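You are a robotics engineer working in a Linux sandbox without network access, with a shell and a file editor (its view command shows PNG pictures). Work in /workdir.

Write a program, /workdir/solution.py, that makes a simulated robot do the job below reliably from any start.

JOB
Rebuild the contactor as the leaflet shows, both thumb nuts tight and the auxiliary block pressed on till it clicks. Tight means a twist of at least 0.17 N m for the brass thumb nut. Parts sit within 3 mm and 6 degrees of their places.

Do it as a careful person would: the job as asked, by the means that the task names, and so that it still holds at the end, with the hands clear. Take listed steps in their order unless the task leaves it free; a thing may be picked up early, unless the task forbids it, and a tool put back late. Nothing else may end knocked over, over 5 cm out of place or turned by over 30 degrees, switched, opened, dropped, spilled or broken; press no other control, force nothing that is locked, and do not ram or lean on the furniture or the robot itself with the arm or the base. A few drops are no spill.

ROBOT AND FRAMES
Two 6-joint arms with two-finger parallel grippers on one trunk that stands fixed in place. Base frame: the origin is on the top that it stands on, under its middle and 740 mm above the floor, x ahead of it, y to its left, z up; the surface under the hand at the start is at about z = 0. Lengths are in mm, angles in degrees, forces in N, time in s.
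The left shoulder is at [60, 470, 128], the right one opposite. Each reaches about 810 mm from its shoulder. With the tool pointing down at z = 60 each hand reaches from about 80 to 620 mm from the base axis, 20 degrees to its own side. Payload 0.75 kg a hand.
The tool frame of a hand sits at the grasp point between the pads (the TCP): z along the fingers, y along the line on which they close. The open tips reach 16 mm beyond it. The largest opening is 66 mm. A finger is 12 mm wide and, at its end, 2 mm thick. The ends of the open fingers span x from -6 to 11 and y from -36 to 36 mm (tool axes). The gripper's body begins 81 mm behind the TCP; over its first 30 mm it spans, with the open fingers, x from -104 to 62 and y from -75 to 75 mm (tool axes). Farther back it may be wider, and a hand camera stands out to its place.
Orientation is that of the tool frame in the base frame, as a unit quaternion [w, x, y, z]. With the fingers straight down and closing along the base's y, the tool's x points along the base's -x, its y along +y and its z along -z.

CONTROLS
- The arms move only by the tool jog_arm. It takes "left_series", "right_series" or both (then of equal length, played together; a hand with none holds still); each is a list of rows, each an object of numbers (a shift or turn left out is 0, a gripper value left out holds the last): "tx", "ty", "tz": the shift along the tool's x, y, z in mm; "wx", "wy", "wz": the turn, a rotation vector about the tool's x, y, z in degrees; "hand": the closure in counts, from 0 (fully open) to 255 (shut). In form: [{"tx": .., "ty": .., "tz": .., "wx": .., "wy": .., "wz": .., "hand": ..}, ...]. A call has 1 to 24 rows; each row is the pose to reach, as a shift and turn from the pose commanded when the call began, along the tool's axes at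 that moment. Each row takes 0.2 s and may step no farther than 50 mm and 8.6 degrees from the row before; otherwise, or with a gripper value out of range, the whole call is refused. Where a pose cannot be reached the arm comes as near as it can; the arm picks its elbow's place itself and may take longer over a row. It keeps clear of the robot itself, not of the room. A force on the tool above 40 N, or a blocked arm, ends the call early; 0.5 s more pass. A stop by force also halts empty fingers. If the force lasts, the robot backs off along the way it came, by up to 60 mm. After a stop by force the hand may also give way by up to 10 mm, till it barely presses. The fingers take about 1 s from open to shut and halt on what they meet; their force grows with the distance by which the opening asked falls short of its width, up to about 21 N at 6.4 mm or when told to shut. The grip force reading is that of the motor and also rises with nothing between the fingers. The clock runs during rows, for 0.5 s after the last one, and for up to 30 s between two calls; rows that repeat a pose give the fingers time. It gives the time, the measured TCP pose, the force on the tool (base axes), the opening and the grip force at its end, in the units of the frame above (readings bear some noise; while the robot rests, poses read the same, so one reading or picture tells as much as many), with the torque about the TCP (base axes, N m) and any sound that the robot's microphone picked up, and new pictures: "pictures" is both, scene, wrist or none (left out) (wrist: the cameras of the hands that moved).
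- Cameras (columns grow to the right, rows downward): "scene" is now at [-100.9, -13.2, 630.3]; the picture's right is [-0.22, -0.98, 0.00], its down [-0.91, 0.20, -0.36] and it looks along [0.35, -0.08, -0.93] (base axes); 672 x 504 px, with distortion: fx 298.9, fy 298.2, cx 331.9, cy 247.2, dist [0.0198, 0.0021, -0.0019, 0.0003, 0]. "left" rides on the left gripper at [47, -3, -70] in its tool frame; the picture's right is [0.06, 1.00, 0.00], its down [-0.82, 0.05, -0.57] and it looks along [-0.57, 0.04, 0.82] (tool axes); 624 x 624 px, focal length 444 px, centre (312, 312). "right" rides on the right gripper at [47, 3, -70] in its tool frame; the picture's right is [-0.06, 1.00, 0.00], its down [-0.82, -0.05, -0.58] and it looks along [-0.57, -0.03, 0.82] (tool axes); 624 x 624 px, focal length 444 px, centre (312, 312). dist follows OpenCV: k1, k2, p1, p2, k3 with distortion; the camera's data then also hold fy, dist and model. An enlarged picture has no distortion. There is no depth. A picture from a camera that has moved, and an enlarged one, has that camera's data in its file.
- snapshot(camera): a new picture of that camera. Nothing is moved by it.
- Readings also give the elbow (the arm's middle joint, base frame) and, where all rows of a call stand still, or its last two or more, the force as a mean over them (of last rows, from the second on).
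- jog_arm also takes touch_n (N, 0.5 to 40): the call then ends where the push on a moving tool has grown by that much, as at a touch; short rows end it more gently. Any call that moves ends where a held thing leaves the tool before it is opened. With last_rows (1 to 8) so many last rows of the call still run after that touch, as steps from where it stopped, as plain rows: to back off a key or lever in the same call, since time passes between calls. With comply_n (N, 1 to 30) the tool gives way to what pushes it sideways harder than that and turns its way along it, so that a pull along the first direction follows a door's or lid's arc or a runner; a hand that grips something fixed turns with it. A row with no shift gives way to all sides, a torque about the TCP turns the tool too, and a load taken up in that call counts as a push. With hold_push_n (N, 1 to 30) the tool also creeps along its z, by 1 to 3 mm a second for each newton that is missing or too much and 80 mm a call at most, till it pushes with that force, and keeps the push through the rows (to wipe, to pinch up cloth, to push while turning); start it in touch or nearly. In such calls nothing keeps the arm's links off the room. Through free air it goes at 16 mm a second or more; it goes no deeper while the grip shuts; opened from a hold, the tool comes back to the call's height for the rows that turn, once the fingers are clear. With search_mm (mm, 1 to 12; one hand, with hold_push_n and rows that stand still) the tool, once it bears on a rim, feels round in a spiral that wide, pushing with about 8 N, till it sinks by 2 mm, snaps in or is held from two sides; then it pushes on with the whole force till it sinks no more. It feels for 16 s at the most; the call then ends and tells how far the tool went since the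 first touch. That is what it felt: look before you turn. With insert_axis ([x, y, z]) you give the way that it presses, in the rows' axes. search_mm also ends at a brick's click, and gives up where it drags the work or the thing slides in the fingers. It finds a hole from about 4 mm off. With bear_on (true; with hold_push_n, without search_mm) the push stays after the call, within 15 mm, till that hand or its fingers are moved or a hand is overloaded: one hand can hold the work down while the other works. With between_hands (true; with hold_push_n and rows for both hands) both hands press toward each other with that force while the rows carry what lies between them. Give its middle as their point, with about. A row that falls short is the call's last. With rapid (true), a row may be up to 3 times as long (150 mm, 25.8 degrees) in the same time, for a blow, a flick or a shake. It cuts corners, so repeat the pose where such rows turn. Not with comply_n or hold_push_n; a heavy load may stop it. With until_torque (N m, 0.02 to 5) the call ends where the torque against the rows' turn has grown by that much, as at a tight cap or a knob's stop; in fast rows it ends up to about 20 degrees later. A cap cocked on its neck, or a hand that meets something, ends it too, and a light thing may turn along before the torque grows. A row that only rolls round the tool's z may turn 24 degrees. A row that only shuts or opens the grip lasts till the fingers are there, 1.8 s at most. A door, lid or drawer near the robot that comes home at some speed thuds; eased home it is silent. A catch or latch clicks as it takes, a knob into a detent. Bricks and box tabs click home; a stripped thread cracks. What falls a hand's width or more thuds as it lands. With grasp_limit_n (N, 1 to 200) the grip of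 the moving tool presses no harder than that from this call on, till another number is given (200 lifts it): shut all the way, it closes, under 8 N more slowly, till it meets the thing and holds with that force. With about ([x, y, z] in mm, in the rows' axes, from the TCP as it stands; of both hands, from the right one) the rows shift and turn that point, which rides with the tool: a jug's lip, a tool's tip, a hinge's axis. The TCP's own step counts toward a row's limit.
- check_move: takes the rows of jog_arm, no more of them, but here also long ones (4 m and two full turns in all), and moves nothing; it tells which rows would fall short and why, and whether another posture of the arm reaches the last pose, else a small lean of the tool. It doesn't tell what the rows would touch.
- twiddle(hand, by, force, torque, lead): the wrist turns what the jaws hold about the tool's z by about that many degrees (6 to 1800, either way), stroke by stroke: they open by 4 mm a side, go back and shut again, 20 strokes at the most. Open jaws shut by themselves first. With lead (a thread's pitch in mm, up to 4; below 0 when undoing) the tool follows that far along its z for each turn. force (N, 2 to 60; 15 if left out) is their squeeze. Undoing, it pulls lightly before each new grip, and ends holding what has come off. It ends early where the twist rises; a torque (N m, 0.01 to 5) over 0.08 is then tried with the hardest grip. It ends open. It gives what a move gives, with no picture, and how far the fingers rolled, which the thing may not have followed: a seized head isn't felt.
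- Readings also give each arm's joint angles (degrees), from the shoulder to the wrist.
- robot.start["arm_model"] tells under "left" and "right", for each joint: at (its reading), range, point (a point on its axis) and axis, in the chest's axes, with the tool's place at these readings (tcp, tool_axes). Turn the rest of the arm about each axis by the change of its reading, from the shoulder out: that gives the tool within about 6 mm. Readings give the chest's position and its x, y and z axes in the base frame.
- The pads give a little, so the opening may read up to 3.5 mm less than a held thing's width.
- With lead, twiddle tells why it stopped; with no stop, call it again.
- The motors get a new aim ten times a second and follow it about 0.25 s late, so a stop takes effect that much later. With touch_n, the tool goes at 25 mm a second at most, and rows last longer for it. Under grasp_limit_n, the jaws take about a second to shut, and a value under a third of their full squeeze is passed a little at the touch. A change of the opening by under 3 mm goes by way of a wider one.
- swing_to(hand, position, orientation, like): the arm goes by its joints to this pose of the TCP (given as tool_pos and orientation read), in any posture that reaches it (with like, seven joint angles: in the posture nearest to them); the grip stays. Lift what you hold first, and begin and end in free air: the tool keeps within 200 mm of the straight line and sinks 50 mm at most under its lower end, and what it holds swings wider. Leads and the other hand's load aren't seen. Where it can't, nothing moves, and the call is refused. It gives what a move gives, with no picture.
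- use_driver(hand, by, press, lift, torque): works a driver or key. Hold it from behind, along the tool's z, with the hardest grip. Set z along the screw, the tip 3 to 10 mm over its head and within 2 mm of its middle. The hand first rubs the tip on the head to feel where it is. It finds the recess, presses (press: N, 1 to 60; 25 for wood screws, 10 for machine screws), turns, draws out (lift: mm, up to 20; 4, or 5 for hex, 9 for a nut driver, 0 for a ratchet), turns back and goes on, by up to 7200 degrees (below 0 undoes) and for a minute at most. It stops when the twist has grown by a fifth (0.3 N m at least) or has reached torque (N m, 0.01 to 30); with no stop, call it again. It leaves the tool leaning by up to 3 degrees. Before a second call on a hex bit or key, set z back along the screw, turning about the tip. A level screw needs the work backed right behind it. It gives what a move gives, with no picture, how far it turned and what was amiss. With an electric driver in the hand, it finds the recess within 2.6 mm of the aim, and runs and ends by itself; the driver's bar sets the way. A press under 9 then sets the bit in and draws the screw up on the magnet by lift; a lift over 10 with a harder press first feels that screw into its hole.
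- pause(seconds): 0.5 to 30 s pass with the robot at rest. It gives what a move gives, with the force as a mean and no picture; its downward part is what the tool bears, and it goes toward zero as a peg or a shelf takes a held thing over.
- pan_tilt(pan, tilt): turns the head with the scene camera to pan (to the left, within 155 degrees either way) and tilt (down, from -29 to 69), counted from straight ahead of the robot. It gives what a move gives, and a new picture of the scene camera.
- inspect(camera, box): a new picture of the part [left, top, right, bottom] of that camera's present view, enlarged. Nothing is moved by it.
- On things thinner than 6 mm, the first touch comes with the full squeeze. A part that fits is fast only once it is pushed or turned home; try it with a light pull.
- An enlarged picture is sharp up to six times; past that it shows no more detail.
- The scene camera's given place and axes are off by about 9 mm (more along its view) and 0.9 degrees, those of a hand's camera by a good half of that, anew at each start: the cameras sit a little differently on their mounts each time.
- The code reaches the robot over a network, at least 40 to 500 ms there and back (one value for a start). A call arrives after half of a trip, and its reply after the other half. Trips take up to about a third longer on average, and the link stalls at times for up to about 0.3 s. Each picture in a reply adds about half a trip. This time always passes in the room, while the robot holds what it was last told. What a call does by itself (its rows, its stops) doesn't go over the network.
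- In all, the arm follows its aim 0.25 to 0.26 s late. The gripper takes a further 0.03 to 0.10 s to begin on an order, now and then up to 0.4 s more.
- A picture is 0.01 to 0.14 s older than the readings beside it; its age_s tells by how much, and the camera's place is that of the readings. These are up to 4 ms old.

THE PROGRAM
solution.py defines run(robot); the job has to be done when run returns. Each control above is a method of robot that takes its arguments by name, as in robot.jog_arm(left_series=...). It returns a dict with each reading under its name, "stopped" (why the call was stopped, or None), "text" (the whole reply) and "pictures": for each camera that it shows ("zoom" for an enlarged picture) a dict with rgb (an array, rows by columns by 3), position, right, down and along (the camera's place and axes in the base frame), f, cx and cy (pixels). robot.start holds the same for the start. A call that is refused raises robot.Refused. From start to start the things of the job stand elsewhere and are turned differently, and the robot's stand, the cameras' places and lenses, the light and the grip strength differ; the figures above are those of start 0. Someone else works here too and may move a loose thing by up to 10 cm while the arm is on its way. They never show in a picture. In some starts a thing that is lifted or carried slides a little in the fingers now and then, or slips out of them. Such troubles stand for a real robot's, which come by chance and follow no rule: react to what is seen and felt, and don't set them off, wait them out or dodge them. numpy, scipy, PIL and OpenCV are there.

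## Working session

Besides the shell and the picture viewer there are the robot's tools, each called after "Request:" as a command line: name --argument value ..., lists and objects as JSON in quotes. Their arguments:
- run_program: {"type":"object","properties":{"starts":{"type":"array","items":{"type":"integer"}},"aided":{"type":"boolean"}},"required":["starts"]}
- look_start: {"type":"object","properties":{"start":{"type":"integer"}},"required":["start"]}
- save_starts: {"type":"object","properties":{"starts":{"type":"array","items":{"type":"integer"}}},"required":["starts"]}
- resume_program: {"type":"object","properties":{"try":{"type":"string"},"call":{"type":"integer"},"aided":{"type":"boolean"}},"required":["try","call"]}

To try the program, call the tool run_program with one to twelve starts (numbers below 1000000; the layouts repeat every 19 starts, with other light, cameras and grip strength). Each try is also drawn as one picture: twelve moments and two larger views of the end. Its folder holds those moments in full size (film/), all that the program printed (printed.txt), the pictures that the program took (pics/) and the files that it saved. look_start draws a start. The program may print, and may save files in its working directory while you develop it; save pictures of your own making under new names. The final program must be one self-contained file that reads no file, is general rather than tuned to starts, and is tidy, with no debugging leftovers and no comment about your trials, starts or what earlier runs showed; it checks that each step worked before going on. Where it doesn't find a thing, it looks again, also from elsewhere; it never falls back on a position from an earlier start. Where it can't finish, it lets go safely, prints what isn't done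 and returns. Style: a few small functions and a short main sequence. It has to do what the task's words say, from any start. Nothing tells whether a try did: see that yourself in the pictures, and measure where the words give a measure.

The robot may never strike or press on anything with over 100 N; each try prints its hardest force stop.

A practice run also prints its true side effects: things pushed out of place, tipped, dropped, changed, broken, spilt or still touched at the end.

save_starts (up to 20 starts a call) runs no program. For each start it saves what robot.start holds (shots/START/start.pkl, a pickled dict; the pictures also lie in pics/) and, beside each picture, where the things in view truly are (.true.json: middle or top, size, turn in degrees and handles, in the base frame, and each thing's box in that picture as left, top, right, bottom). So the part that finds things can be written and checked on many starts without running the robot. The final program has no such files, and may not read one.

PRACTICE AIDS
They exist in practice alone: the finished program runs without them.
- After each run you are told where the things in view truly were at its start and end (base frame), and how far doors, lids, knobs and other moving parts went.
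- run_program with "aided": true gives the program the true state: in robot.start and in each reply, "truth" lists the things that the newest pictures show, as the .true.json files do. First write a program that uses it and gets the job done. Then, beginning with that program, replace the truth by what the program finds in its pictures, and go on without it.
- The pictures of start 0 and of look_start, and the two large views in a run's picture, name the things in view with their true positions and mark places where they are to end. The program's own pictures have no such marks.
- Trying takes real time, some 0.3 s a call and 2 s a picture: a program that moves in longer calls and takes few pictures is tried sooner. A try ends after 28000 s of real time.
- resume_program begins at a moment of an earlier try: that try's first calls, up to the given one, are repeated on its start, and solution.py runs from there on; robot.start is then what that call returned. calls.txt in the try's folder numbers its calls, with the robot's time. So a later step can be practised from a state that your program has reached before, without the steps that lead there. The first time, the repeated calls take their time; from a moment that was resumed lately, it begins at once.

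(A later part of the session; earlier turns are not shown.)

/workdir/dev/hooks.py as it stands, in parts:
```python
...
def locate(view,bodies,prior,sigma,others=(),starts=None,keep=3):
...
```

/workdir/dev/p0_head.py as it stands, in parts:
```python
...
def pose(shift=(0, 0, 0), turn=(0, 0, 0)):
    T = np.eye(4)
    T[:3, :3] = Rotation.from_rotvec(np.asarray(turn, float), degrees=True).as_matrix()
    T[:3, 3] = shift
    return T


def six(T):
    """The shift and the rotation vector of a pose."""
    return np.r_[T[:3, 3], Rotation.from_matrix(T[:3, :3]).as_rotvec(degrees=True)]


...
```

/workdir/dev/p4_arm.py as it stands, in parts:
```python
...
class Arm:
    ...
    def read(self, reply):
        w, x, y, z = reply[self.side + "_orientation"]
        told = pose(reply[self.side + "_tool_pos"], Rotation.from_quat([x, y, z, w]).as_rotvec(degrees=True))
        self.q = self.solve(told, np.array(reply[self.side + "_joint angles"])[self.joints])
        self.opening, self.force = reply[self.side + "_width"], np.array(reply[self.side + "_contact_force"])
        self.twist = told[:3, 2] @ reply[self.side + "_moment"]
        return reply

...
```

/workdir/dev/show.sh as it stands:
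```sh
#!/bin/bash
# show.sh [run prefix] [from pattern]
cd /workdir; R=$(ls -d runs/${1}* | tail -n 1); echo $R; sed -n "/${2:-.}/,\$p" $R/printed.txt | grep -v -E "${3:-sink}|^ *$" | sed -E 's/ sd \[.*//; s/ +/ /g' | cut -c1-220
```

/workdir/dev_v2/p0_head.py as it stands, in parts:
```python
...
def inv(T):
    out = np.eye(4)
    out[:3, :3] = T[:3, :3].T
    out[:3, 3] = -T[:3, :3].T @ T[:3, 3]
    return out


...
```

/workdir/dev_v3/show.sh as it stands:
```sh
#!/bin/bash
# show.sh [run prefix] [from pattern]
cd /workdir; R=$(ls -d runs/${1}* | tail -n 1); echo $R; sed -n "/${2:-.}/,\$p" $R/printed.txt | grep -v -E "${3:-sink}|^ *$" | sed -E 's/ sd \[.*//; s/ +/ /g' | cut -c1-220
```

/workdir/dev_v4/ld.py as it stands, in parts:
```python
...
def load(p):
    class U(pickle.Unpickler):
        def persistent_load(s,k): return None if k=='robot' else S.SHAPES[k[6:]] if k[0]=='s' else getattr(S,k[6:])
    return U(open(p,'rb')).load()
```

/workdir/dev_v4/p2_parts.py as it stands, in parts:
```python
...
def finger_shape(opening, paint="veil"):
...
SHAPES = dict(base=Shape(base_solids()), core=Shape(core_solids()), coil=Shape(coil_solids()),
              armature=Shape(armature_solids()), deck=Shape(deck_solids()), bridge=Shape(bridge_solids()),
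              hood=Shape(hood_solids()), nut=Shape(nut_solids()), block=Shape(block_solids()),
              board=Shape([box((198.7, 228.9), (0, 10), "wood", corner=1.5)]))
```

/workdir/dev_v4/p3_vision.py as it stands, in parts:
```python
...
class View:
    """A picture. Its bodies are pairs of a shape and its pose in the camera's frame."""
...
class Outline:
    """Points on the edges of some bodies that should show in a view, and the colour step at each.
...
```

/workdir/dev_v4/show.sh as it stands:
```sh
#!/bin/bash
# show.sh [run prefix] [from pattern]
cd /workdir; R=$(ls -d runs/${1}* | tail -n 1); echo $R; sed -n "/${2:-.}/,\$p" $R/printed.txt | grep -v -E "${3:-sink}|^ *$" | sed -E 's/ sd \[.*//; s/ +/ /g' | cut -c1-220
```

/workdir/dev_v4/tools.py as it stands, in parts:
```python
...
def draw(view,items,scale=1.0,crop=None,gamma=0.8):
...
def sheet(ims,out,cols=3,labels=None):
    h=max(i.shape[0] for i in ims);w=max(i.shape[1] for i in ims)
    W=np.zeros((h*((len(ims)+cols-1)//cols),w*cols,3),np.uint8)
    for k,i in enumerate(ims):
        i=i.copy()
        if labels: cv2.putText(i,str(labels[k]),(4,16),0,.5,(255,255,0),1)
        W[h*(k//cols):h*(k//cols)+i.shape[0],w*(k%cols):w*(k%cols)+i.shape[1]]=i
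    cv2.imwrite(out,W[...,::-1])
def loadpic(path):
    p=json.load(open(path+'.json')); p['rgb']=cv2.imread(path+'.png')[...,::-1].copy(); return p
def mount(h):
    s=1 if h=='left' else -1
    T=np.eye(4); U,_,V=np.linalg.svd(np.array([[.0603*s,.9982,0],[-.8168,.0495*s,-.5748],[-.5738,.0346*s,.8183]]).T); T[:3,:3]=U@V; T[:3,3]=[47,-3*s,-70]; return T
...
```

```bash
cd /workdir && python3 - <<'E'
import json
for t in json.load(open('shots/18/pics/000_scene.true.json'))['things']: print(t)
E
dev/show.sh 031_start18 "===== nut" "sink|fit|chi" | head -n 70; ls runs/031_start18
```

```text
{'name': 'contactor base', 'centre': [164.0, -40.0, 57.0], 'size': [160.0, 120.0, 113.0], 'yaw': -96.0, 'tilt': 0, 'foot_top_z': [0.0, 113.0], 'box': [261, 212, 347, 279]}
{'name': 'iron core', 'centre': [52.0, 137.0, 28.0], 'size': [66.0, 18.0, 36.0], 'yaw': -72.0, 'tilt': 0, 'foot_top_z': [10.0, 46.0], 'box': [201, 303, 244, 335]}
{'name': 'yellow coil', 'centre': [124.0, 145.0, 21.0], 'size': [45.0, 48.0, 22.0], 'yaw': -86.0, 'tilt': 0, 'foot_top_z': [10.0, 32.0], 'box': [198, 268, 230, 301]}
{'name': 'red armature', 'centre': [195.0, 173.0, 31.0], 'size': [82.0, 22.0, 42.0], 'yaw': -82.0, 'tilt': 0, 'foot_top_z': [10.0, 52.0], 'box': [172, 243, 216, 267]}
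{'name': 'brown contact deck', 'centre': [26.0, -247.0, 16.0], 'size': [112.0, 56.0, 12.0], 'yaw': -94.0, 'tilt': 0, 'foot_top_z': [10.0, 22.0], 'box': [392, 258, 458, 298]}
{'name': 'grey arc hood', 'centre': [115.0, -258.0, 25.0], 'size': [112.0, 43.0, 29.0], 'yaw': -101.0, 'tilt': 0, 'foot_top_z': [10.0, 39.0], 'box': [384, 220, 445, 249]}
{'name': 'copper contact bridge', 'centre': [32.0, 230.0, 15.0], 'size': [11.0, 34.0, 9.0], 'yaw': -73.0, 'tilt': 0, 'foot_top_z': [10.0, 19.0], 'box': [167, 336, 182, 356]}
{'name': 'copper contact bridge', 'centre': [102.0, 245.0, 15.0], 'size': [11.0, 34.0, 9.0], 'yaw': -90.0, 'tilt': 0, 'foot_top_z': [10.0, 19.0], 'box': [158, 301, 167, 321]}
{'name': 'copper contact bridge', 'centre': [173.0, 260.0, 15.0], 'size': [11.0, 34.0, 9.0], 'yaw': -69.0, 'tilt': 0, 'foot_top_z': [10.0, 19.0], 'box': [144, 270, 158, 287]}
{'name': 'brass thumb nut', 'centre': [11.0, -348.0, 18.0], 'size': [24.0, 24.0, 15.0], 'yaw': -97.0, 'tilt': 0, 'foot_top_z': [10.0, 25.0], 'box': [471, 263, 485, 277]}
{'name': 'brass thumb nut', 'centre': [73.0, -355.0, 18.0], 'size': [24.0, 24.0, 15.0], 'yaw': -97.0, 'tilt': 0, 'foot_top_z': [10.0, 25.0], 'box': [461, 234, 475, 247]}
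{'name': 'white auxiliary block', 'centre': [153.0, -357.0, 27.0], 'size': [32.0, 42.0, 32.0], 'yaw': -89.0, 'tilt': 0, 'foot_top_z': [11.0, 43.0], 'box': [441, 192, 466, 217]}
{'name': 'contactor leaflet', 'centre': [413.0, -122.0, 133.0], 'size': [420.0, 193.0, 265.0], 'yaw': -78.0, 'tilt': 0, 'foot_top_z': [0.0, 265.0], 'box': [169, -2, 411, 211]}
{'name': 'magnet board', 'centre': [112.0, 198.0, 5.0], 'size': [200.0, 230.0, 10.0], 'yaw': -78.0, 'tilt': 0, 'foot_top_z': [0.0, 10.0], 'box': [119, 229, 262, 384]}
{'name': 'housing board', 'centre': [90.0, -287.0, 9.0], 'size': [200.0, 230.0, 18.0], 'yaw': -97.0, 'tilt': 0, 'foot_top_z': [0.0, 18.0], 'box': [370, 189, 498, 309]}
runs/031_start18
 232 ===== nut 46 185
 232 lean 20
 233 TEXT right hand would fall short: row 2, 3 (row 2: the arm would meet the robot's body; short by 7.0 mm and 0.0 degrees; no clear posture reaches the last pose from here)
 234 TEXT right hand would fall short: row 2, 3 (row 2: the arm would meet the robot's body; short by 6.0 mm and 0.0 degrees; no clear posture reaches the last pose from here)
 235 TEXT right hand would fall short: row 2, 3 (row 2: the arm would meet the robot's body; short by 5.0 mm and 0.0 degrees; no clear posture reaches the last pose from here; it does with the tool turned by [13.0, 8.0, 
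 236 TEXT every row is in reach
 241 TEXT right hand would fall short: row 1, 2, 3 (row 1: the arm would meet the robot's body; short by 6.0 mm and 2.0 degrees; no clear posture reaches the last pose from here)
 242 TEXT right hand would fall short: row 1, 2, 3 (row 1: the arm would meet the robot's body; short by 4.0 mm and 1.0 degrees; no clear posture reaches the last pose from here)
 243 TEXT right hand would fall short: row 2, 3 (row 2: the arm would meet the robot's body; short by 14.0 mm and 0.0 degrees; no clear posture reaches the last pose from here)
 244 TEXT every row is in reach
 248 TEXT every row is in reach
 256 grip [-0.12 0.01 -0.08 -0.11 -0.02 0.22] [-0.6 0.6 1.1] 0.0
 259 TEXT right hand would fall short: row 1, 2, 3 (row 1: the arm would meet the robot's body; short by 30.0 mm and 1.0 degrees; no clear posture reaches the last pose from here)
 260 TEXT right hand would fall short: row 3 (row 3: the arm would meet the robot's body; short by 15.0 mm and 0.0 degrees; no clear posture reaches the last pose from here)
 261 TEXT right hand would fall short: row 3 (row 3: the arm would meet the robot's body; short by 7.0 mm and 0.0 degrees; no clear posture reaches the last pose from here; it does with the tool turned by [13.0, 7.0, -3.
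 262 TEXT every row is in reach
 264 load 22.5 [-0.54 -0.02 -1.82 0.1 0.32 0.06]
 270 load 22.5 [-1.02 -0.02 -1.26 0.19 0.12 -0.26]
 282 load 22.5 [-1.19 0.07 -1.31 0.32 1.29 -0.76]
 282 seen [-0.09 -0.12 -1.76 -1.4 0.25 0.36]
 286 seated 0.61 [ 0.06 -0.19 -1.73 0.19 0.08 -0.04]
 293 nut [ 45.58 0.18 106.96 0. 0. -0.04] [ 1.03 -0.22 -22.19 -0.3 -0.04 0.52] [ 0.05 -1.03 0.76 -0.06 -0.23 0.05]
 300 nut [ 45.38 0.17 107.25 0. 0. -0.04] [ 0.17 -0.57 -0.03 0.02 -0.01 -0.25] [ 0.26 -0.34 1.49 -0.17 -1.07 0.22]
 301 rolled 189.64 -0.08 22.8 [ 0.4 -2.7 -0.6]
 310 nut [ 45.33 0.17 106.87 0. 0. -0.04] [ 1.25 0.15 1.81 -0.09 -0.05 -0.12] [ 0.06 0.02 0.59 -0.08 -0.61 -0.04]
 311 rolled 189.57 -0.11 22.7 [0.2 1.3 1.4]
 318 nut [ 45.24 0.22 106.56 0. 0. -0.04] [ 0.09 -0.2 1.86 -0.14 -0.31 -0.16] [ 0.16 -0.47 0.91 -0.23 -0.4 0.5 ]
 319 rolled 189.51 -0.02 22.7 [ 1. -3.2 0.4]
 321 nut [ 45.47 0.23 106.06 0. 0. -0.04] [-0.39 0.34 2.94 -0.14 -0.47 0.53] [ 0.12 -0.35 0.41 -0.19 -0.2 0.63]
 326 nut [ 45.47 0.22 106.05 0. 0. -0.04] [ 0.57 0.39 -0.52 -0.19 -0.26 0. ] [ 0.07 -0.14 0.91 -0.3 -0.57 0.52]
 327 rolled 189.18 -0.06 22.8 [-0.7 0. 0.4]
 329 rolled 189.47 -0.07 22.7 [-0.6 -1. 0.2]
 331 rolled 189.16 -0.09 22.8 [-0.9 2.7 0.5]
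 333 nut [ 45.72 0.21 104.84 0. 0. -0.04] [ 0.99 -0.38 -0.44 -0.18 -0.21 2.49] [ 0.06 -0.06 0.52 -0.17 -0.29 0.76]
 334 rolled 189.02 -0.07 22.5 [-0.1 2.3 -0.5]
 336 rolled 188.98 -0.04 22.6 [ 0. -0.9 -0.4]
 338 rolled 189.3 -0.07 22.6 [-0.9 0. 0.7]
 340 nut [ 45.89 0.2 103.55 0. 0. -0.04] [ 0.23 -0.18 -0.25 -0.28 -0.62 5.03] [ 0.06 -0.26 0.52 -0.03 -0.63 0.64]
 341 rolled 189.43 -0.12 22.7 [-1.2 -1.9 1. ]
 343 rolled 189.34 -0.07 22.8 [-0.7 2. 0. ]
 345 STOPPED jog_arm stopped in row 10 (left hand): the torque grew by the amount asked; the commanded pose is now the measured one
 345 rolled 78.56 0.17 22.6 [ 1.1 -1.6 4.5]
 347 nut [ 45.95 0.23 102.55 0. 0. -0.04] [ 0.42 -0.19 -1.12 -0.21 -0.3 6.07] [ 0.03 0.08 -0.16 -0.14 0.19 -0.35]
 357 wrench [0.18 0.15 0.18 0.18 0.18 0.19 0.2 0.17 0.23 0.26]
A nut is down, with a twist of 0.16 N m.
 359 STOPPED jog_arm stopped in row 3 (left hand): the torque grew by the amount asked; the commanded pose is now the measured one
 359 rolled 2.79 0.19 22.5 [-0.3 -4.3 2.4]
 361 nut [ 45.93 0.25 102.51 0. 0. -0.04] [ 1.88 0.61 -0.57 -0.16 -0.39 6.61] [-0.02 0.02 0. 0.11 -0.58 -0.53]
 365 nut [ 45.91 0.24 102.54 0. 0. -0.04] [-0.19 0.33 4.18 -0.25 -0.58 0.49] [-0.11 -0.56 0.54 0.04 -0.73 -0.21]
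 369 nut [ 45.91 0.23 102.54 0. 0. -0.04] [ 0.43 -0.14 0.94 -0.19 -0.53 -0.05] [-0.08 -0.09 0.98 0.04 -0.95 -0.66]
 379 wrench [0.17 0.25 0.25 0.23 0.13 0.21 0.19 0.19 0.19 0.35]
A nut is down, with a twist of 0.21 N m.
 384 ===== nut -46 197
 386 lean 20
 387 TEXT right hand would fall short: row 2, 3 (row 2: the arm would meet the robot's body; short by 4.0 mm and 0.0 degrees; another posture of the arm reaches the last pose)
 388 TEXT every row is in reach
 391 TEXT every row is in reach
 395 TEXT every row is in reach
 402 grip [-1.21 -0.01 -1.56 0.02 -0.59 -0.08] [ 0.7 -1.2 2.1] 0.0
 405 TEXT right hand would fall short: row 2, 3 (row 2: the arm would meet the robot's body; short by 4.0 mm and 0.0 degrees; no clear posture reaches the last pose from here; it does with the tool turned by [7.0, 13.0, 
 406 TEXT every row is in reach
 408 load 22.7 [-0.58 -0.12 -2.41 -0.1 -1.97 0.29]
 411 load 22.7 [-0.48 0. -2.78 -0.23 -0.56 0.21]
 430 load 22.7 [-0.19 -0.22 -3.05 -0.25 -1.41 0.7 ]
 430 seen [-0.33 0.5 -0.76 0.45 0.19 -0.44]
 435 seated 0.85 [ 0.3 0.2 -0.79 0. 0.17 0.05]
 440 nut [-46. 0.21 106.9 0. 0. 0.05] [ -1.15 -0.17 -25.02 0.29 0.19 -0.12] [ 0.18 0.25 0.23 0.01 -0.36 0.16]
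 457 nut [-46.08 0.15 106.96 0. 0. 0.05] [ 0.23 0.37 0.88 -0.19 0.04 0.09] [ 0.19 0.38 -0.26 0.03 0.01 -0.03]
 458 rolled 189.75 -0.05 22.7 [-0.8 -5.3 0.2]
calls.txt
ex_0063.pkl
ex_0163.pkl
film
film.png
fits
log.pkl
pics
printed.txt
solution.py
```

```bash
cd /workdir && dev/show.sh 027_start2 "===== " "sink|fit|chi" | grep -E "rolled|TRUE|wrench" | cut -c1-200 | head -n 80
```

```text
 240 rolled 190.18 -0.05 22.7 [ 1.6 -3.2 -3.4]
 260 rolled 189.99 -0.04 22.6 [-0.2 -0.7 -0.3]
 262 rolled 188.89 -0.09 22.3 [ 0. -0.5 -0.4]
 265 rolled 189.18 -0.09 22.7 [ 0.7 -3.7 -0.2]
 267 rolled 190.02 -0.05 22.6 [ 1.3 -2.5 0.4]
 269 rolled 189.26 -0.11 22.6 [-0.3 -0.1 0. ]
 272 rolled 189.03 -0.09 22.8 [-0.5 0.7 -1.3]
 294 rolled 190.2 -0.09 22.4 [-0.7 4.1 0.6]
 296 rolled 189.66 -0.11 22.4 [-0.3 0.7 -1. ]
 299 rolled 189.23 -0.05 22.6 [-0.4 0.8 -0.1]
 301 rolled 189.58 -0.07 22.8 [-0.8 2.4 0.3]
 303 rolled 76.34 0.18 23.0 [-0.6 0.7 1. ]
 306 stop TRUE base 158 40 foot 0 tilt 0 yaw -118 | nut 180 81 foot 102 tilt 0 yaw 157 | nut 123 -285 foot 10 tilt 0 yaw -105
 307 wrench -4.36 -0.82 -0.15 22.6 [-1. -0.1 -0.2]
 308 wrench -9.28 -0.9 -0.2 22.5 [ 0.7 -1.1 3.2]
 309 wrench -14.42 -0.77 -0.24 22.3 [ 0.5 -0.8 0.8]
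 310 wrench -19.23 -0.96 -0.33 22.3 [ 0.4 -0.7 1.2]
 311 wrench -24.16 -1.02 -0.25 22.5 [ 0.4 -1.4 1.9]
 312 wrench -29.01 -1.17 -0.24 22.5 [0.6 0.2 0.7]
 313 wrench -34.52 -0.66 -0.16 22.4 [ 0.1 -0.2 2. ]
 314 wrench -39.0 -1.18 -0.22 22.7 [-0.3 0.4 -0.6]
 315 wrench -43.98 -1.21 -0.27 22.6 [-0.4 -0.9 3.4]
 316 wrench -49.05 -1.13 -0.32 22.7 [-0.8 1. 0.7]
 317 wrenched TRUE base 157 42 foot 0 tilt 0 yaw -120 | nut 180 82 foot 102 tilt 0 yaw 142 | nut 123 -285 foot 10 tilt 0 yaw -105
 323 done TRUE base 157 42 foot 0 tilt 0 yaw -120 | nut 180 82 foot 102 tilt 0 yaw 142 | nut 123 -285 foot 10 tilt 0 yaw -105
 386 rolled 188.86 -0.06 22.4 [ 0.4 -2.3 6.2]
 393 rolled 189.36 -0.1 22.4 [0.5 0.1 0.2]
 395 rolled 189.28 -0.06 22.7 [ 0.5 0.8 -0.1]
 398 rolled 189.51 -0.06 22.7 [0.7 1.6 0.2]
 410 rolled 189.46 -0.07 22.6 [ 0.9 -3.9 0.1]
 429 rolled 189.81 -0.07 22.6 [ 0.5 -4.5 -0.7]
 432 rolled 189.47 -0.06 22.5 [ 1. -2.3 -0.9]
 434 rolled 189.18 -0.07 22.6 [-0.2 -1.5 0. ]
 441 rolled 189.07 -0.08 23.1 [-0.7 -2.9 0.9]
 455 rolled 189.56 -0.08 22.5 [-0.1 2.8 0. ]
 457 rolled 189.4 -0.08 22.4 [ 1.6 -1.1 -0.3]
 459 rolled 82.88 0.23 22.6 [1. 1. 0.2]
 462 stop TRUE base 154 44 foot 0 tilt 0 yaw -123 | nut 179 82 foot 102 tilt 0 yaw 138 | nut 128 5 foot 102 tilt 0 yaw -103
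 463 wrench -3.87 -1.78 -0.2 22.3 [ 0.7 -2.2 3.2]
 464 wrench -8.9 -1.75 -0.2 22.4 [-1.3 0.9 0.4]
 465 wrench -13.97 -1.68 -0.26 22.5 [-0.9 -0.4 0.9]
 466 wrench -19.12 -1.53 -0.27 22.5 [-0.9 -2.3 2.7]
 467 wrench -23.86 -1.78 -0.29 22.6 [-0.5 1.5 1.1]
 468 wrench -28.97 -1.67 -0.29 22.6 [-0.9 1.7 1.1]
 469 wrench -33.96 -1.68 -0.3 22.7 [-2.2 1.4 -0.9]
 470 wrench -39.15 -1.49 -0.19 22.2 [-0.7 -1.3 3.2]
 471 wrench -43.99 -1.66 -0.23 22.4 [-1.1 -1.8 2.5]
 472 wrench -48.8 -1.84 -0.23 22.4 [-2.5 -1.2 0.1]
 473 wrenched TRUE base 155 45 foot 0 tilt 0 yaw -125 | nut 181 82 foot 102 tilt 0 yaw 137 | nut 128 7 foot 102 tilt 0 yaw -119
 479 done TRUE base 155 45 foot 0 tilt 0 yaw -125 | nut 181 83 foot 102 tilt 0 yaw 137 | nut 128 7 foot 102 tilt 0 yaw -119
```

```bash
cd /workdir && grep -l twiddle runs/*/solution.py | head -n 20; grep -h -i -E "twiddle|twist|rolled by|fingers rolled" runs/0[01]*/printed.txt runs/02[0-5]*/printed.txt | cut -c1-330 | head -n 30
```

```text
runs/015_start3/solution.py
runs/017_start3/solution.py
runs/018_start3/solution.py
runs/019_start3/solution.py
runs/020_start3/solution.py
runs/021_start3/solution.py
 555 TEXT fingers rolled: -360.0
 557 TEXT fingers rolled: -360.0
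 559 TEXT fingers rolled: -360.0
 561 TEXT fingers rolled: -360.0
 188 STOPPED twiddle the jaws are shut, and hold nothing
 188 TEXT fingers rolled: 0.0
 190 twiddled [('contactor', [159.0, 59.0, 57.0], 0, [0.0, 113.0], -75.0), ('brass thu', [347.0, -26.0, 12.0], 90, [-4.0, 28.0], -100.0), ('brass thu', [124.0, -296.0, 18.0], 0, [10.0, 25.0], -86.0)]
 212 TEXT fingers rolled: 332.0
 213 twiddled tool [  0.76  -4.05  -6.68   1.16   1.79 170.74] nut in tool [ 1.4  -3.53 19.82] nut [-0.45 -0.05  6.43] 66.2 [0.9 1.2 0.9] 175.34
 214 twiddled [('contactor', [159.0, 60.0, 57.0], 0, [0.0, 113.0], -75.0), ('brass thu', [171.0, 15.0, 114.0], 0, [106.0, 121.0], -65.0), ('brass thu', [103.0, -330.0, 18.0], 0, [10.0, 25.0], -141.0)]
 217 TEXT fingers rolled: 663.0
 218 twiddled tool [  1.28  -1.62  -3.41  -1.59   2.25 147.06] nut in tool [ 1.35 -0.22 22.42] nut [-0.7  -0.06  4.55] 65.5 [ 0.6  2.8 -0.3] 152.06
 219 twiddled [('contactor', [158.0, 59.0, 57.0], 0, [0.0, 113.0], -75.0), ('brass thu', [170.0, 15.0, 113.0], 0, [105.0, 120.0], -45.0), ('brass thu', [125.0, -285.0, 18.0], 0, [10.0, 25.0], -93.0)]
 220 TEXT fingers rolled: 240.0
 221 twiddled tool [  0.68  -1.67  -0.89  -3.02   2.55 150.06] nut in tool [ 0.42 -0.54 20.05] nut [-0.7   0.15  4.4 ] 66.0 [1.2 3.7 1.7] 154.65
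 222 twiddled [('contactor', [159.0, 59.0, 57.0], 0, [0.0, 113.0], -75.0), ('brass thu', [171.0, 15.0, 112.0], 0, [105.0, 120.0], 80.0), ('brass thu', [125.0, -285.0, 18.0], 0, [10.0, 25.0], -93.0)]
 223 TEXT fingers rolled: 224.0
 224 twiddled tool [ -0.33  -3.37   0.58  -2.66   3.32 171.58] nut in tool [ 1.78 -4.47 19.39] nut [-2.68 -2.1   3.78] 66.0 [ 0.  -0.4  0.7] 175.27
 225 twiddled [('contactor', [159.0, 62.0, 57.0], 0, [0.0, 113.0], -75.0), ('brass thu', [171.0, 18.0, 112.0], 0, [104.0, 119.0], -145.0), ('brass thu', [125.0, -285.0, 18.0], 0, [10.0, 25.0], -93.0)]
 226 STOPPED twiddle the arm has no room for the strokes
 226 TEXT fingers rolled: 3.0
 227 twiddled tool [ -0.24  -0.87   1.79  -0.78   2.69 122.78] nut in tool [ 2.49 -0.03 19.22] nut [-2.09 -1.98  2.58] 22.5 [0.1 1.3 0.2] 126.21
 228 twiddled [('contactor', [160.0, 60.0, 57.0], 0, [0.0, 113.0], -76.0), ('brass thu', [171.0, 15.0, 112.0], 0, [104.0, 119.0], -147.0), ('brass thu', [125.0, -285.0, 18.0], 0, [10.0, 25.0], -93.0)]
```

```bash
cd /workdir && dev/show.sh 031_start4 "===== deck" "sink|chi" | tail -n +8 | cut -c1-150 | head -n 110
```

```text
 296 fit deck 0.56 [-0.41 -0.22 -0.04 0.44 0.22 -0.54]
 296 load 55.3 [0.77 0.22 1.84 0.11 0.41 0.66]
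 299 fit deck 0.57 [ 0.07 0.01 0.02 -0.29 -0.11 0.05]
 299 fit deck 0.57 [ 0.07 0.01 0.02 -0.31 -0.11 0.05]
 299 load 55.3 [ 0.81 0.13 1.83 -0.19 0.53 0.62]
 299 fit base 0.41 [ 0.54 -0.45 0.53 0.2 0.01 0.16]
 321 fit deck 0.57 [ 0.01 0.1 -3.95 0.66 0.51 0.33]
 321 fit deck 0.57 [ 0.01 0.1 -3.96 0.63 0.51 0.33]
 321 load 55.3 [0.98 0.23 5.76 0.48 0.02 0.29]
 321 seen [ 0.31 -0.01 37.07 0.69 0.27 0.21]
 329 fit deck 0.57 [ 0.04 -0. 0.08 -0.08 -0.04 0.04]
 329 fit deck 0.57 [ 0.04 -0. 0.09 -0.05 -0.05 0.03]
 329 load 55.3 [1.01 0.22 5.68 0.4 0.06 0.25]
 329 fit base 0.51 [ 0.38 -0.09 -0.2 0.1 0.09 -0.06]
 350 fit deck 0.56 [-0.11 0. 0.06 0.03 1.38 0.01]
 350 fit deck 0.56 [-0.11 0. 0.06 0.03 1.37 0.01]
 350 load 55.3 [ 1.25 0.23 5.56 0.43 -1.31 0.24]
 350 seen [-0.19 0.25 22.27 0.19 1.6 0.08]
 358 fit deck 0.58 [-0.04 -0. 0.07 -0.13 0.2 0.02]
 358 fit deck 0.57 [-0.03 -0. 0.07 -0.12 0.2 0.02]
 358 load 55.3 [ 1.26 0.2 5.49 0.31 -1.51 0.21]
 358 fit base 0.52 [-0.3 -0.05 -0.29 -0.02 0.18 -0.1 ]
 385 fit deck 0.55 [-0.16 -0. 0.08 0.12 2.18 0. ]
 385 fit deck 0.55 [-0.16 -0. 0.08 0.11 2.18 0. ]
 385 load 55.3 [ 1.66 0.23 5.34 0.43 -3.7 0.21]
 385 seen [-0.18 -0.07 21.98 0.11 2.56 0.1 ]
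 391 fit deck 0.58 [-0.08 0.01 0.11 -0.1 0.19 0.04]
 391 fit deck 0.58 [-0.07 0.01 0.11 -0.13 0.19 0.04]
 391 load 55.3 [ 1.64 0.2 5.22 0.33 -3.88 0.16]
 391 fit base 0.58 [ 0.41 -0.1 0.38 0.1 -0.04 0.12]
 407 fit deck 0.55 [-0.06 0. 0.05 -0.04 1.7 -0.02]
 407 fit deck 0.55 [-0.07 -0.01 0.03 -0.01 1.72 -0.03]
 407 load 55.3 [ 2.01 0.19 5.13 0.29 -5.58 0.18]
 407 seen [-0.56 0.54 21.81 0.21 1.87 0.04]
 414 fit deck 0.6 [-0.06 -0.01 0.12 0.04 0.2 0.04]
 414 fit deck 0.6 [-0.06 -0.01 0.11 0.02 0.2 0.04]
 414 load 55.3 [ 2.02 0.21 5. 0.33 -5.78 0.14]
 414 fit base 0.47 [ 0.09 0.23 0.36 0.07 -0.07 0.2 ]
 432 fit deck 0.56 [-0.27 -0.02 0.07 -0. 2.6 -0.07]
 432 fit deck 0.56 [-0.27 -0.02 0.08 0. 2.6 -0.07]
 432 load 55.3 [ 2.42 0.22 4.87 0.33 -8.38 0.21]
 432 seen [-0.24 0.14 21.08 -0.03 3.2 0.31]
 440 fit deck 0.57 [-0.04 0.01 0.1 0.03 0.19 0.03]
 440 fit deck 0.57 [-0.03 0.01 0.1 -0.01 0.2 0.03]
 440 load 55.3 [ 2.45 0.22 4.76 0.36 -8.58 0.17]
 440 fit base 0.58 [0.16 0.15 0.08 0.11 0.04 0.16]
 472 fit deck 0.55 [-0.38 -0.01 0.2 -0.02 4.13 -0.01]
 472 fit deck 0.55 [-0.38 -0.01 0.21 0.02 4.14 -0.02]
 472 load 55.4 [ 3.16 0.23 4.52 0.35 -12.71 0.17]
 472 seen [-0.22 -0.06 20.29 -0.08 4.65 0.11]
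Mishap: the deck would not go in.
 475 mishap TRUE deck 125 -2 foot 129 tilt 5 yaw 90
 496 fit fingers 0.97 [ 2.9 -9.77 6.21 -0. -0. 0. ]
 496 fit base 0.65 [-3.97 -1.26 -4.48 -0.1 -0.37 6.17]
 496 fit base 0.64 [20.52 -3.01 -4.54 -0.12 -0.37 -5.83]
 496 fit base 0.18 [ 8.37 -1.15 -16.12 0.89 -1.04 -2.36]
 496 fit base 0.23 [ 2.33 -2.51 -3.95 -0.66 -0.51 6.21]
 496 fit base 0.27 [-19.95 -0.76 -2.62 0.39 0.86 -6.76]
 496 fit base 0.18 [ 3.21 0.44 -4.18 -1.1 -0.47 -2.85]
 496 search base 0.65 [ 1.38 -0.59 0.52 0. 0. -0.14]
 496 fit deck 0.71 [-4.38 5.94 10.2 0.22 -0.55 0.75]
 496 fit deck 0.38 [ 1.49 -7.17 0.48 0.07 -0.04 6.15]
 496 fit deck 0.35 [ 0.66 -9.01 3.42 0.03 -0.01 5.94]
 496 fit deck 0.41 [-1.97 5.9 -1.33 -0.04 0.1 -5.87]
 496 fit deck 0.71 [17.76 5.62 10.43 0.26 -0.52 0.74]
 496 fit deck 0.37 [ 9.35 0.02 -0.27 0.01 0.02 -6.02]
 496 from the head [(0.71, array([181.49, 198. , 15.2 , 84.75])), (0.0, array([134.53, -11.41, 5.48, 90.15])), (0.0, array([133.52, 11.86, 8.42, 89.94
 499 EXAMINE deck [181.49 198. 15.2 0. 0. 84.75] [([186.0, 196.0, 16.0], 84.0, 0)]
 499 fit deck 0.65 [-1.79 -1.32 -4.56 0.15 -0.15 0.42]
 499 fit deck 0.4 [ 6. 0.88 -4.67 0.06 0.03 0.37]
 499 fit deck 0.14 [-18.44 2.69 4.51 0.2 -0.37 96.34]
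 499 fit deck 0.09 [-0.34 14.9 1.68 -0.42 -0.48 97.58]
 499 fit deck 0.09 [ 8.19 0.32 -2.52 0.14 0.15 12.25]
 499 fit deck 0.09 [ 7.7 5.37 -6.3 -0.15 0.61 3.45]
 499 sighted 0.65 [182.52 198.85 10.64 0. 0. 84.42]
 499 fit deck 0.65 [ 0. -0. 0. 0.17 -0.13 -0.01]
 499 fit deck 0.1 [13.63 8.5 -0.38 -1.45 -0.1 -0.18]
 499 lies [(139, 0.65, (0, 0), 0), (-256, 0.1, (0, 0), 1)]
 499 lean 0
 501 fit deck 0.7 [ 0.1 0.62 -0.23 0.3 -0.38 0.1 ]
 503 fit deck 0.63 [-0.05 -0.22 -0.05 0.07 0.26 -0.18]
 513 grip [ 0.65 0.84 1.36 -0.14 0.11 -0.13] [ 0.1 -1.1 -0.2] 0.0
 517 fit deck 0.56 [-0.31 -0.22 -0.42 0.32 0.3 -0. ]
 517 fit deck 0.56 [-0.31 -0.22 -0.41 0.32 0.31 -0.01]
 517 load 55.3 [-0.33 0.23 1.79 -0. -0.34 -0.05]
 521 fit deck 0.58 [ 0.03 0.07 -2.48 0.26 -0.32 -0.06]
 521 fit deck 0.58 [ 0.04 0.07 -2.48 0.24 -0.32 -0.06]
 521 load 55.3 [-0.39 0.22 4.29 0.25 -0.02 0.02]
 521 fit base 0.48 [ 0.06 0.06 -0.2 0.09 0.14 -0.06]
 549 fit deck 0.56 [-0.24 0.01 0.15 0.03 2.76 -0.03]
 549 fit deck 0.57 [-0.25 0.02 0.15 -0.01 2.76 -0.03]
 549 load 55.3 [ 0.07 0.21 4.03 0.28 -2.78 0.04]
 549 seen [-0.31 0.06 21.45 0.16 2.91 0.06]
 553 fit deck 0.58 [-0.06 0. 0.09 -0.1 0.25 0.03]
 553 fit deck 0.58 [-0.06 0.01 0.09 -0.14 0.25 0.03]
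 553 load 55.3 [ 0.08 0.19 3.94 0.19 -3.03 0.01]
 553 fit base 0.46 [-0.18 0.09 0.08 0.01 -0.01 -0.07]
 581 fit deck 0.55 [-0.18 0.01 0.11 -0.03 2.34 -0.05]
 581 fit deck 0.55 [-0.19 -0. 0.09 0.04 2.36 -0.06]
 581 load 55.3 [ 0.51 0.17 3.76 0.15 -5.37 0.05]
 581 seen [-0.06 -0.22 21.6 0.02 2.55 0.04]
 585 fit deck 0.59 [-0.06 -0.02 0.1 0.09 0.16 0.03]
 585 fit deck 0.58 [-0.05 -0.02 0.1 0.08 0.16 0.03]
 585 load 55.3 [ 0.51 0.21 3.66 0.24 -5.54 0.02]
 585 fit base 0.58 [-0.08 0.11 0.04 0.19 0.16 0.08]
 599 fit deck 0.55 [-0.53 0.01 0.41 0.02 5.71 0.05]
 599 fit deck 0.55 [-0.53 0.01 0.41 0.05 5.71 0.04]
 599 load 55.3 [ 1.49 0.21 3.17 0.26 -11.25 -0.04]
 599 seen [-0.35 0.29 19.66 -0.14 6.2 -0.01]
 603 fit deck 0.58 [ 0.09 0.01 0.11 0.09 -0.05 0. ]
```

```bash
cd /workdir && ls runs/031_start4/pics | head -n 8; ls runs/031_start4/pics | wc -l; ls runs/031_start4/fits | sed -n 200,215p; sed -n 205,210p runs/031_start4/calls.txt | cut -c1-200; cat dev/tools.py dev/ex.py | head -n 120; df -h /workdir | tail -n 1
```

```text
000_left.json
000_left.png
000_right.json
000_right.png
000_scene.json
000_scene.png
007_scene.json
007_scene.png
274
0496_1.pkl
0496_10.pkl
0496_11.pkl
0496_12.pkl
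0496_13.pkl
0496_2.pkl
0496_3.pkl
0496_4.pkl
0496_5.pkl
0496_6.pkl
0496_7.pkl
0496_8.pkl
0496_9.pkl
0499.jpg
0499_1.pkl
0499_2.pkl
205 347.7 s jog_arm
206 348.9 s jog_arm
207 350.0 s jog_arm
208 352.5 s jog_arm
209 353.8 s jog_arm
210 354.9 s jog_arm
import sys,pickle,json,time
for f in ('p0_head','p1_solid','p2_parts','p3_vision'): exec(open(f'/workdir/dev/{f}.py').read())
np.set_printoptions(suppress=True,linewidth=200,precision=2)
def draw(view,items,scale=1.0,crop=None,gamma=0.8):
    im=(255*(view.rgb/255.)**gamma).astype(np.uint8)
    o=np.zeros(2)
    if crop is not None:
        im=im[crop[1]:crop[3],crop[0]:crop[2]]; o=np.array(crop[:2])
    im=cv2.resize(im,None,fx=scale,fy=scale,interpolation=cv2.INTER_CUBIC)
    for ol,T,col in items:
        if len(ol.points)==0: continue
        s,a,_=ol.project(view,T)
        for p in (s-o+.5)*scale-.5: cv2.circle(im,(int(p[0]*16),int(p[1]*16)),12,col,-1,cv2.LINE_AA,4)
    return im
def sheet(ims,out,cols=3,labels=None):
    h=max(i.shape[0] for i in ims);w=max(i.shape[1] for i in ims)
    W=np.zeros((h*((len(ims)+cols-1)//cols),w*cols,3),np.uint8)
    for k,i in enumerate(ims):
        i=i.copy()
        if labels: cv2.putText(i,str(labels[k]),(4,16),0,.5,(255,255,0),1)
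        W[h*(k//cols):h*(k//cols)+i.shape[0],w*(k%cols):w*(k%cols)+i.shape[1]]=i
    cv2.imwrite(out,W[...,::-1])
def loadpic(path):
    p=json.load(open(path+'.json')); p['rgb']=cv2.imread(path+'.png')[...,::-1].copy(); return p
def mount(h):
    s=1 if h=='left' else -1
    T=np.eye(4); U,_,V=np.linalg.svd(np.array([[.0603*s,.9982,0],[-.8168,.0495*s,-.5748],[-.5738,.0346*s,.8183]]).T); T[:3,:3]=U@V; T[:3,3]=[47,-3*s,-70]; return T
def adj(T):
    A=np.zeros((6,6));R=T[:3,:3];p=T[:3,3]
    A[:3,:3]=A[3:,3:]=R; A[:3,3:]=np.radians(np.array([[0,-p[2],p[1]],[p[2],0,-p[0]],[-p[1],p[0],0]])@R); return A
import numpy as np, pickle, time
from scipy.spatial.transform import Rotation as Rot
LOG=[]
def qmat(q): return Rot.from_quat([q[1],q[2],q[3],q[0]]).as_matrix()
def down(yaw):
    c,s=np.cos(np.radians(yaw)),np.sin(np.radians(yaw))
    return np.array([[c,s,0],[s,-c,0],[0,0,-1.]])
class Rig:
    def __init__(s,robot):
        s.r=robot; s.last=robot.start; LOG.append(('start',{},robot.start))
    def call(s,name,**kw):
        r=getattr(s.r,name)(**kw)
        LOG.append((name,kw,r))
        if 'left_tool_pos' in r or 'right_tool_pos' in r: s.last={**s.last,**r}
        return r
    def pose(s,h): return np.array(s.last[h+'_tool_pos'],float),qmat(s.last[h+'_orientation'])
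    def rel(s,h,dp,dr=(0,0,0),speed=25,rs=6,hand=None,hold=0,**kw):
        p,R=s.pose(h)
        t=R.T@np.array(dp,float); w=R.T@np.array(dr,float)
        n=int(max(1,np.ceil(np.linalg.norm(t)/speed),np.ceil(np.linalg.norm(w)/rs)))
        assert n+hold<=24
        rows=[]
        for k in list(range(1,n+1))+[n]*hold:
            row=dict(zip(['tx','ty','tz','wx','wy','wz'],[float(x) for x in np.r_[t,w]*k/n]))
            if hand is not None: row['hand']=hand
            rows.append(row)
        return s.call('jog_arm',**{h+'_series':rows},**kw)
    def goto(s,h,P,Rg,it=1,**kw):
        for i in range(it):
            p,R=s.pose(h)
            r=s.rel(h,np.array(P)-p,Rot.from_matrix(Rg@R.T).as_rotvec(degrees=True),**kw)
            p,R=s.pose(h)
            print(h,'goto',np.round(P,1),'err',np.round(p-P,1),np.round(Rot.from_matrix(R@Rg.T).as_rotvec(degrees=True),1),r[h+'_contact_force'],r['stopped'])
        return r
    def save(s): pickle.dump(LOG,open('log.pkl','wb'))
def truth(r,name): return [t for t in r['truth'] if name in t['name']]
JI=[0,1,3,4,5,6]
class Kin:
    def __init__(s,start,h):
        m=start['arm_model'][h]
        s.at=np.radians(np.array(m['at'])[JI]); s.pt=np.array(m['point'])[JI]+[0,0,128.]; s.ax=np.array(m['axis'])[JI]
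        s.ax/=np.linalg.norm(s.ax,axis=1)[:,None]
        s.T0=np.eye(4); U,_,V=np.linalg.svd(np.array(m['tool_axes']).T); s.T0[:3,:3]=U@V; s.T0[:3,3]=np.array(m['tcp'])+[0,0,128.]
    def fk(s,q,jac=False):
        T=np.eye(4); A=[];P=[]
        for a,p,d in zip(s.ax,s.pt,q-s.at):
            A.append(T[:3,:3]@a);P.append(T[:3,:3]@p+T[:3,3])
            M=np.eye(4);M[:3,:3]=Rot.from_rotvec(a*d).as_matrix();M[:3,3]=p-M[:3,:3]@p
            T=T@M
        T=T@s.T0
        if jac:
            A=np.array(A);P=np.array(P)
            return T,np.vstack([np.cross(A,T[:3,3]-P).T,A.T])
        return T
    def ik(s,T,q):
        q=q.copy()
        for i in range(20):
            F,J=s.fk(q,True)
            e=np.r_[T[:3,3]-F[:3,3],Rot.from_matrix(T[:3,:3]@F[:3,:3].T).as_rotvec()]
            d=np.linalg.solve(J,e); q+=d*min(1,0.3/np.abs(d).max())
            if np.abs(d).max()<1e-8: break
        return q
def Tof(r,h):
    T=np.eye(4);T[:3,:3]=qmat(r[h+'_orientation']);T[:3,3]=r[h+'_tool_pos'];return T
def qof(r,h): return np.radians(np.array(r[h+'_joint angles'])[JI])
def rowT(row):
    T=np.eye(4);T[:3,3]=[row.get(k,0) for k in ('tx','ty','tz')];T[:3,:3]=Rot.from_rotvec([row.get(k,0) for k in ('wx','wy','wz')],degrees=True).as_matrix();return T
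def Trow(D):
    return dict(zip(['tx','ty','tz','wx','wy','wz'],[float(x) for x in np.r_[D[:3,3],Rot.from_matrix(D[:3,:3]).as_rotvec(degrees=True)]]))
def look(g,h,target,az,el,dist,off=12):
    a,e=np.radians(az),np.radians(el)
    cam=np.array(target)+dist*np.array([np.cos(e)*np.cos(a),np.cos(e)*np.sin(a),np.sin(e)])
    tilt=(90-el)+off-35
    R=down(az)@Rot.from_euler('y',-tilt,degrees=True).as_matrix()
    P=cam-R@np.array([47,0,-70.])
    for i in range(2):
        p,R0=g.pose(h)
        dr=Rot.from_matrix(R@R0.T).as_rotvec(degrees=True)
        if np.linalg.norm(dr)>130: g.rel(h,(P-p)/2,dr/2); p,R0=g.pose(h); dr=Rot.from_matrix(R@R0.T).as_rotvec(degrees=True)
        r=g.rel(h,P-p,dr,rs=7,hold=2)
        if np.linalg.norm(g.pose(h)[0]-P)<8: break
    print(h,target,az,el,P.round(),(g.pose(h)[0]-P).round(),r['stopped'])
    g.call('pause',seconds=.5)
    return g.call('snapshot',camera=h)
/dev/vda        252G  3.9G   78G   5% /
```

```bash
cd /workdir && cat > dev/t_held.py <<'E'
import sys,glob,os
sys.argv=sys.argv[1:]
exec(open('/workdir/dev/tools.py').read())
run=sys.argv[0]; calls=[int(a) for a in sys.argv[1:]]
ims=[];labs=[]
for f in sorted(glob.glob(run+'/fits/*_1.pkl')):
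    d=pickle.load(open(f,'rb')); n=d['n']
    if calls and n not in calls: continue
    if d['name'] in('base','fingers') or d['starts'] is not None: continue
    side=[s for s in('left','right') if os.path.exists(f'{run}/pics/{n:03d}_{s}.png')]
    if not side: continue
    view=View(loadpic(f'{run}/pics/{n:03d}_{side[0]}')); M=mount(side[0])
    c=d['others'][0][0]; opening=2*abs(c[:8,1]).min(); hidden=[(finger_shape(opening),d['others'][0][1])]; M=inv(hidden[0][1])
    bodies=[(SHAPES[d['name']],np.eye(4))]; load=M@d['prior']; pivot=pose((0,0,11))
    t0=time.time()
    T,_,q=locate(view,bodies,d['prior'],d['sigma'],hidden)
    t1=time.time()
    starts=[inv(M)@pivot@pose((0,0,z),(0,t,0))@inv(pivot)@load for z in (0,4) for t in (-16,-8,0,8,16)]
    T2,_,q2=locate(view,bodies,d['prior'],d['sigma'],hidden,starts,8)
    print(n,d['name'],'%.2f'%q,six(inv(d['prior'])@T),'%.2f'%q2,six(inv(T)@T2),'%.1f %.1f'%(t1-t0,time.time()-t1),'<<<' if q2>q+.03 else '')
    if calls: ims.append(draw(view,[(Outline(view,bodies,T2,hidden,4),T2,(0,255,255))],1.5,(170,0,470,440))); labs.append(n)
if calls: sheet(ims,'/tmp/m1.png',len(ims),labs)
E
python3 dev/t_held.py runs/031_start4 207 228 232 249 271
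```

```text
207 armature 0.28 [-2.46  3.95 -5.64  1.71 -0.91  0.18] 0.41 [ 1.66  0.14 -1.63  0.87 -6.11  0.88] 0.1 0.3 <<<
```

```bash
cd /workdir && ls runs/031_start4/pics | grep png | tr '\n' ' '; cat runs/031_start4/pics/207_right.json; grep -c . runs/031_start4/calls.txt; ls runs/031_start4/fits/*_1.pkl | xargs -n1 basename | cut -c1-4 | tr '\n' ' '
```

```text
000_left.png 000_right.png 000_scene.png 007_scene.png 008_zoom.png 009_zoom.png 010_zoom.png 011_zoom.png 012_zoom.png 013_zoom.png 016_left.png 018_left.png 021_left.png 025_right.png 028_right.png 031_right.png 036_right.png 038_right.png 055_right.png 059_right.png 080_right.png 1007_scene.png 1008_zoom.png 1009_zoom.png 1010_zoom.png 1011_zoom.png 1012_zoom.png 1013_zoom.png 1015_left.png 1016_scene.png 1018_left.png 1020_left.png 1034_left.png 1037_left.png 1056_left.png 1060_left.png 1091_left.png 1095_left.png 1115_left.png 111_right.png 1120_left.png 1157_left.png 1165_left.png 117_right.png 1199_left.png 1207_left.png 121_right.png 1232_left.png 1235_scene.png 1236_scene.png 1237_scene.png 1238_scene.png 1239_scene.png 1240_scene.png 1241_scene.png 124_right.png 139_right.png 143_right.png 158_right.png 193_right.png 199_right.png 203_right.png 207_right.png 223_right.png 226_right.png 239_right.png 261_right.png 266_right.png 283_right.png 307_right.png 312_right.png 315_left.png 319_left.png 333_left.png 337_left.png 360_left.png 368_left.png 390_left.png 399_left.png 427_left.png 433_left.png 450_left.png 457_left.png 476_left.png 484_left.png 517_left.png 520_scene.png 535_scene.png 536_zoom.png 537_zoom.png 538_zoom.png 539_zoom.png 540_zoom.png 541_zoom.png 543_left.png 544_scene.png 546_left.png 548_left.png 562_left.png 566_left.png 595_left.png 599_left.png 628_left.png 632_left.png 647_left.png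 651_left.png 680_left.png 686_left.png 703_left.png 711_left.png 748_left.png 751_scene.png 766_scene.png 767_zoom.png 768_zoom.png 769_zoom.png 770_zoom.png 771_zoom.png 772_zoom.png 774_left.png 775_scene.png 777_left.png 780_left.png 794_left.png 797_left.png 827_left.png 831_left.png 851_left.png 859_left.png 878_left.png 883_left.png 917_left.png 921_left.png 954_left.png 958_left.png 988_left.png 991_scene.png {"position": [42.3, -231.9, 150.8], "right": [-0.9861, 0.1577, -0.0529], "down": [0.0918, 0.7809, 0.6178], "along": [0.1388, 0.6043, -0.7846], "f": 444.1, "cx": 312.0, "cy": 312.0, "age_s": 0.022}1184
0000 0011 0013 0015 0017 0020 0022 0024 0027 0029 0043 0046 0064 0091 0096 0100 0102 0116 0119 0133 0165 0170 0174 0178 0192 0195 0207 0228 0232 0249 0271 0276 0279 0282 0296 0299 0321 0329 0350 0358 0385 0391 0407 0414 0432 0440 0472 0496 0499 0501 0503 0517 0521 0549 0553 0581 0585 0599 0603 0631 0637 0654 0662 0698 0722 0725 0727 0730 0744 0747 0776 0780 0800 0808 0826 0831 0864 0868 0901 0905 0934 0959 0962 0964 0966 0980 0983 1002 1006 1036 1040 1060 1065 1101 1109 1143 1150 1175 
```

```bash
cd /workdir && cat >> dev/tools.py <<'E'
def picmap(run):
    import glob,os
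    L=pickle.load(open(run+'/log.pkl','rb'))
    ns=[k+1 for k,(n,kw,r) in enumerate(L) if kw.get('pictures')=='wrist']
    fs=sorted([f[:-4] for f in glob.glob(run+'/pics/*.png') if ('left' in f or 'right' in f) and '/000_' not in f],key=lambda f:int(os.path.basename(f).split('_')[0]))
    return dict(zip(ns,fs))
E
sed -i "s|^ims=\[\];labs=\[\]|ims=[];labs=[];PM=picmap(run)|; s|    side=\[s for.*|    side=[PM[n].split('_')[-1]] if n in PM else []|; s|loadpic(f'{run}/pics/{n:03d}_{side\[0\]}')|loadpic(PM[n])|" dev/t_held.py && python3 dev/t_held.py runs/031_start4 207 228 232 249 271
```

```text
207 armature 0.42 [0.37 0.82 0.15 1.32 0.89 0.54] 0.55 [ 0.51 -0.81 -3.19 -1.06 -1.82 -0.38] 0.1 0.3 <<<
228 armature 0.33 [ 2.14  0.3   0.26 -0.17 -0.87 -0.47] 0.72 [  5.87  -0.23   1.28   0.38 -15.25  -0.21] 0.1 0.3 <<<
232 armature 0.44 [1.32 0.35 1.07 0.63 1.27 0.05] 0.73 [  4.36  -0.52   0.33  -0.22 -15.74  -0.1 ] 0.1 0.3 <<<
249 armature 0.35 [ 1.29 -0.03 -1.18  0.88 -0.39  0.76] 0.73 [  3.05  -0.49   1.43  -1.15 -15.33  -0.78] 0.1 0.3 <<<
271 armature 0.40 [-1.52 -0.18 -1.91 -0.78 -0.64 -1.04] 0.57 [  4.97   0.05   3.05   0.4  -13.31  -0.1 ] 0.1 0.3 <<<
```

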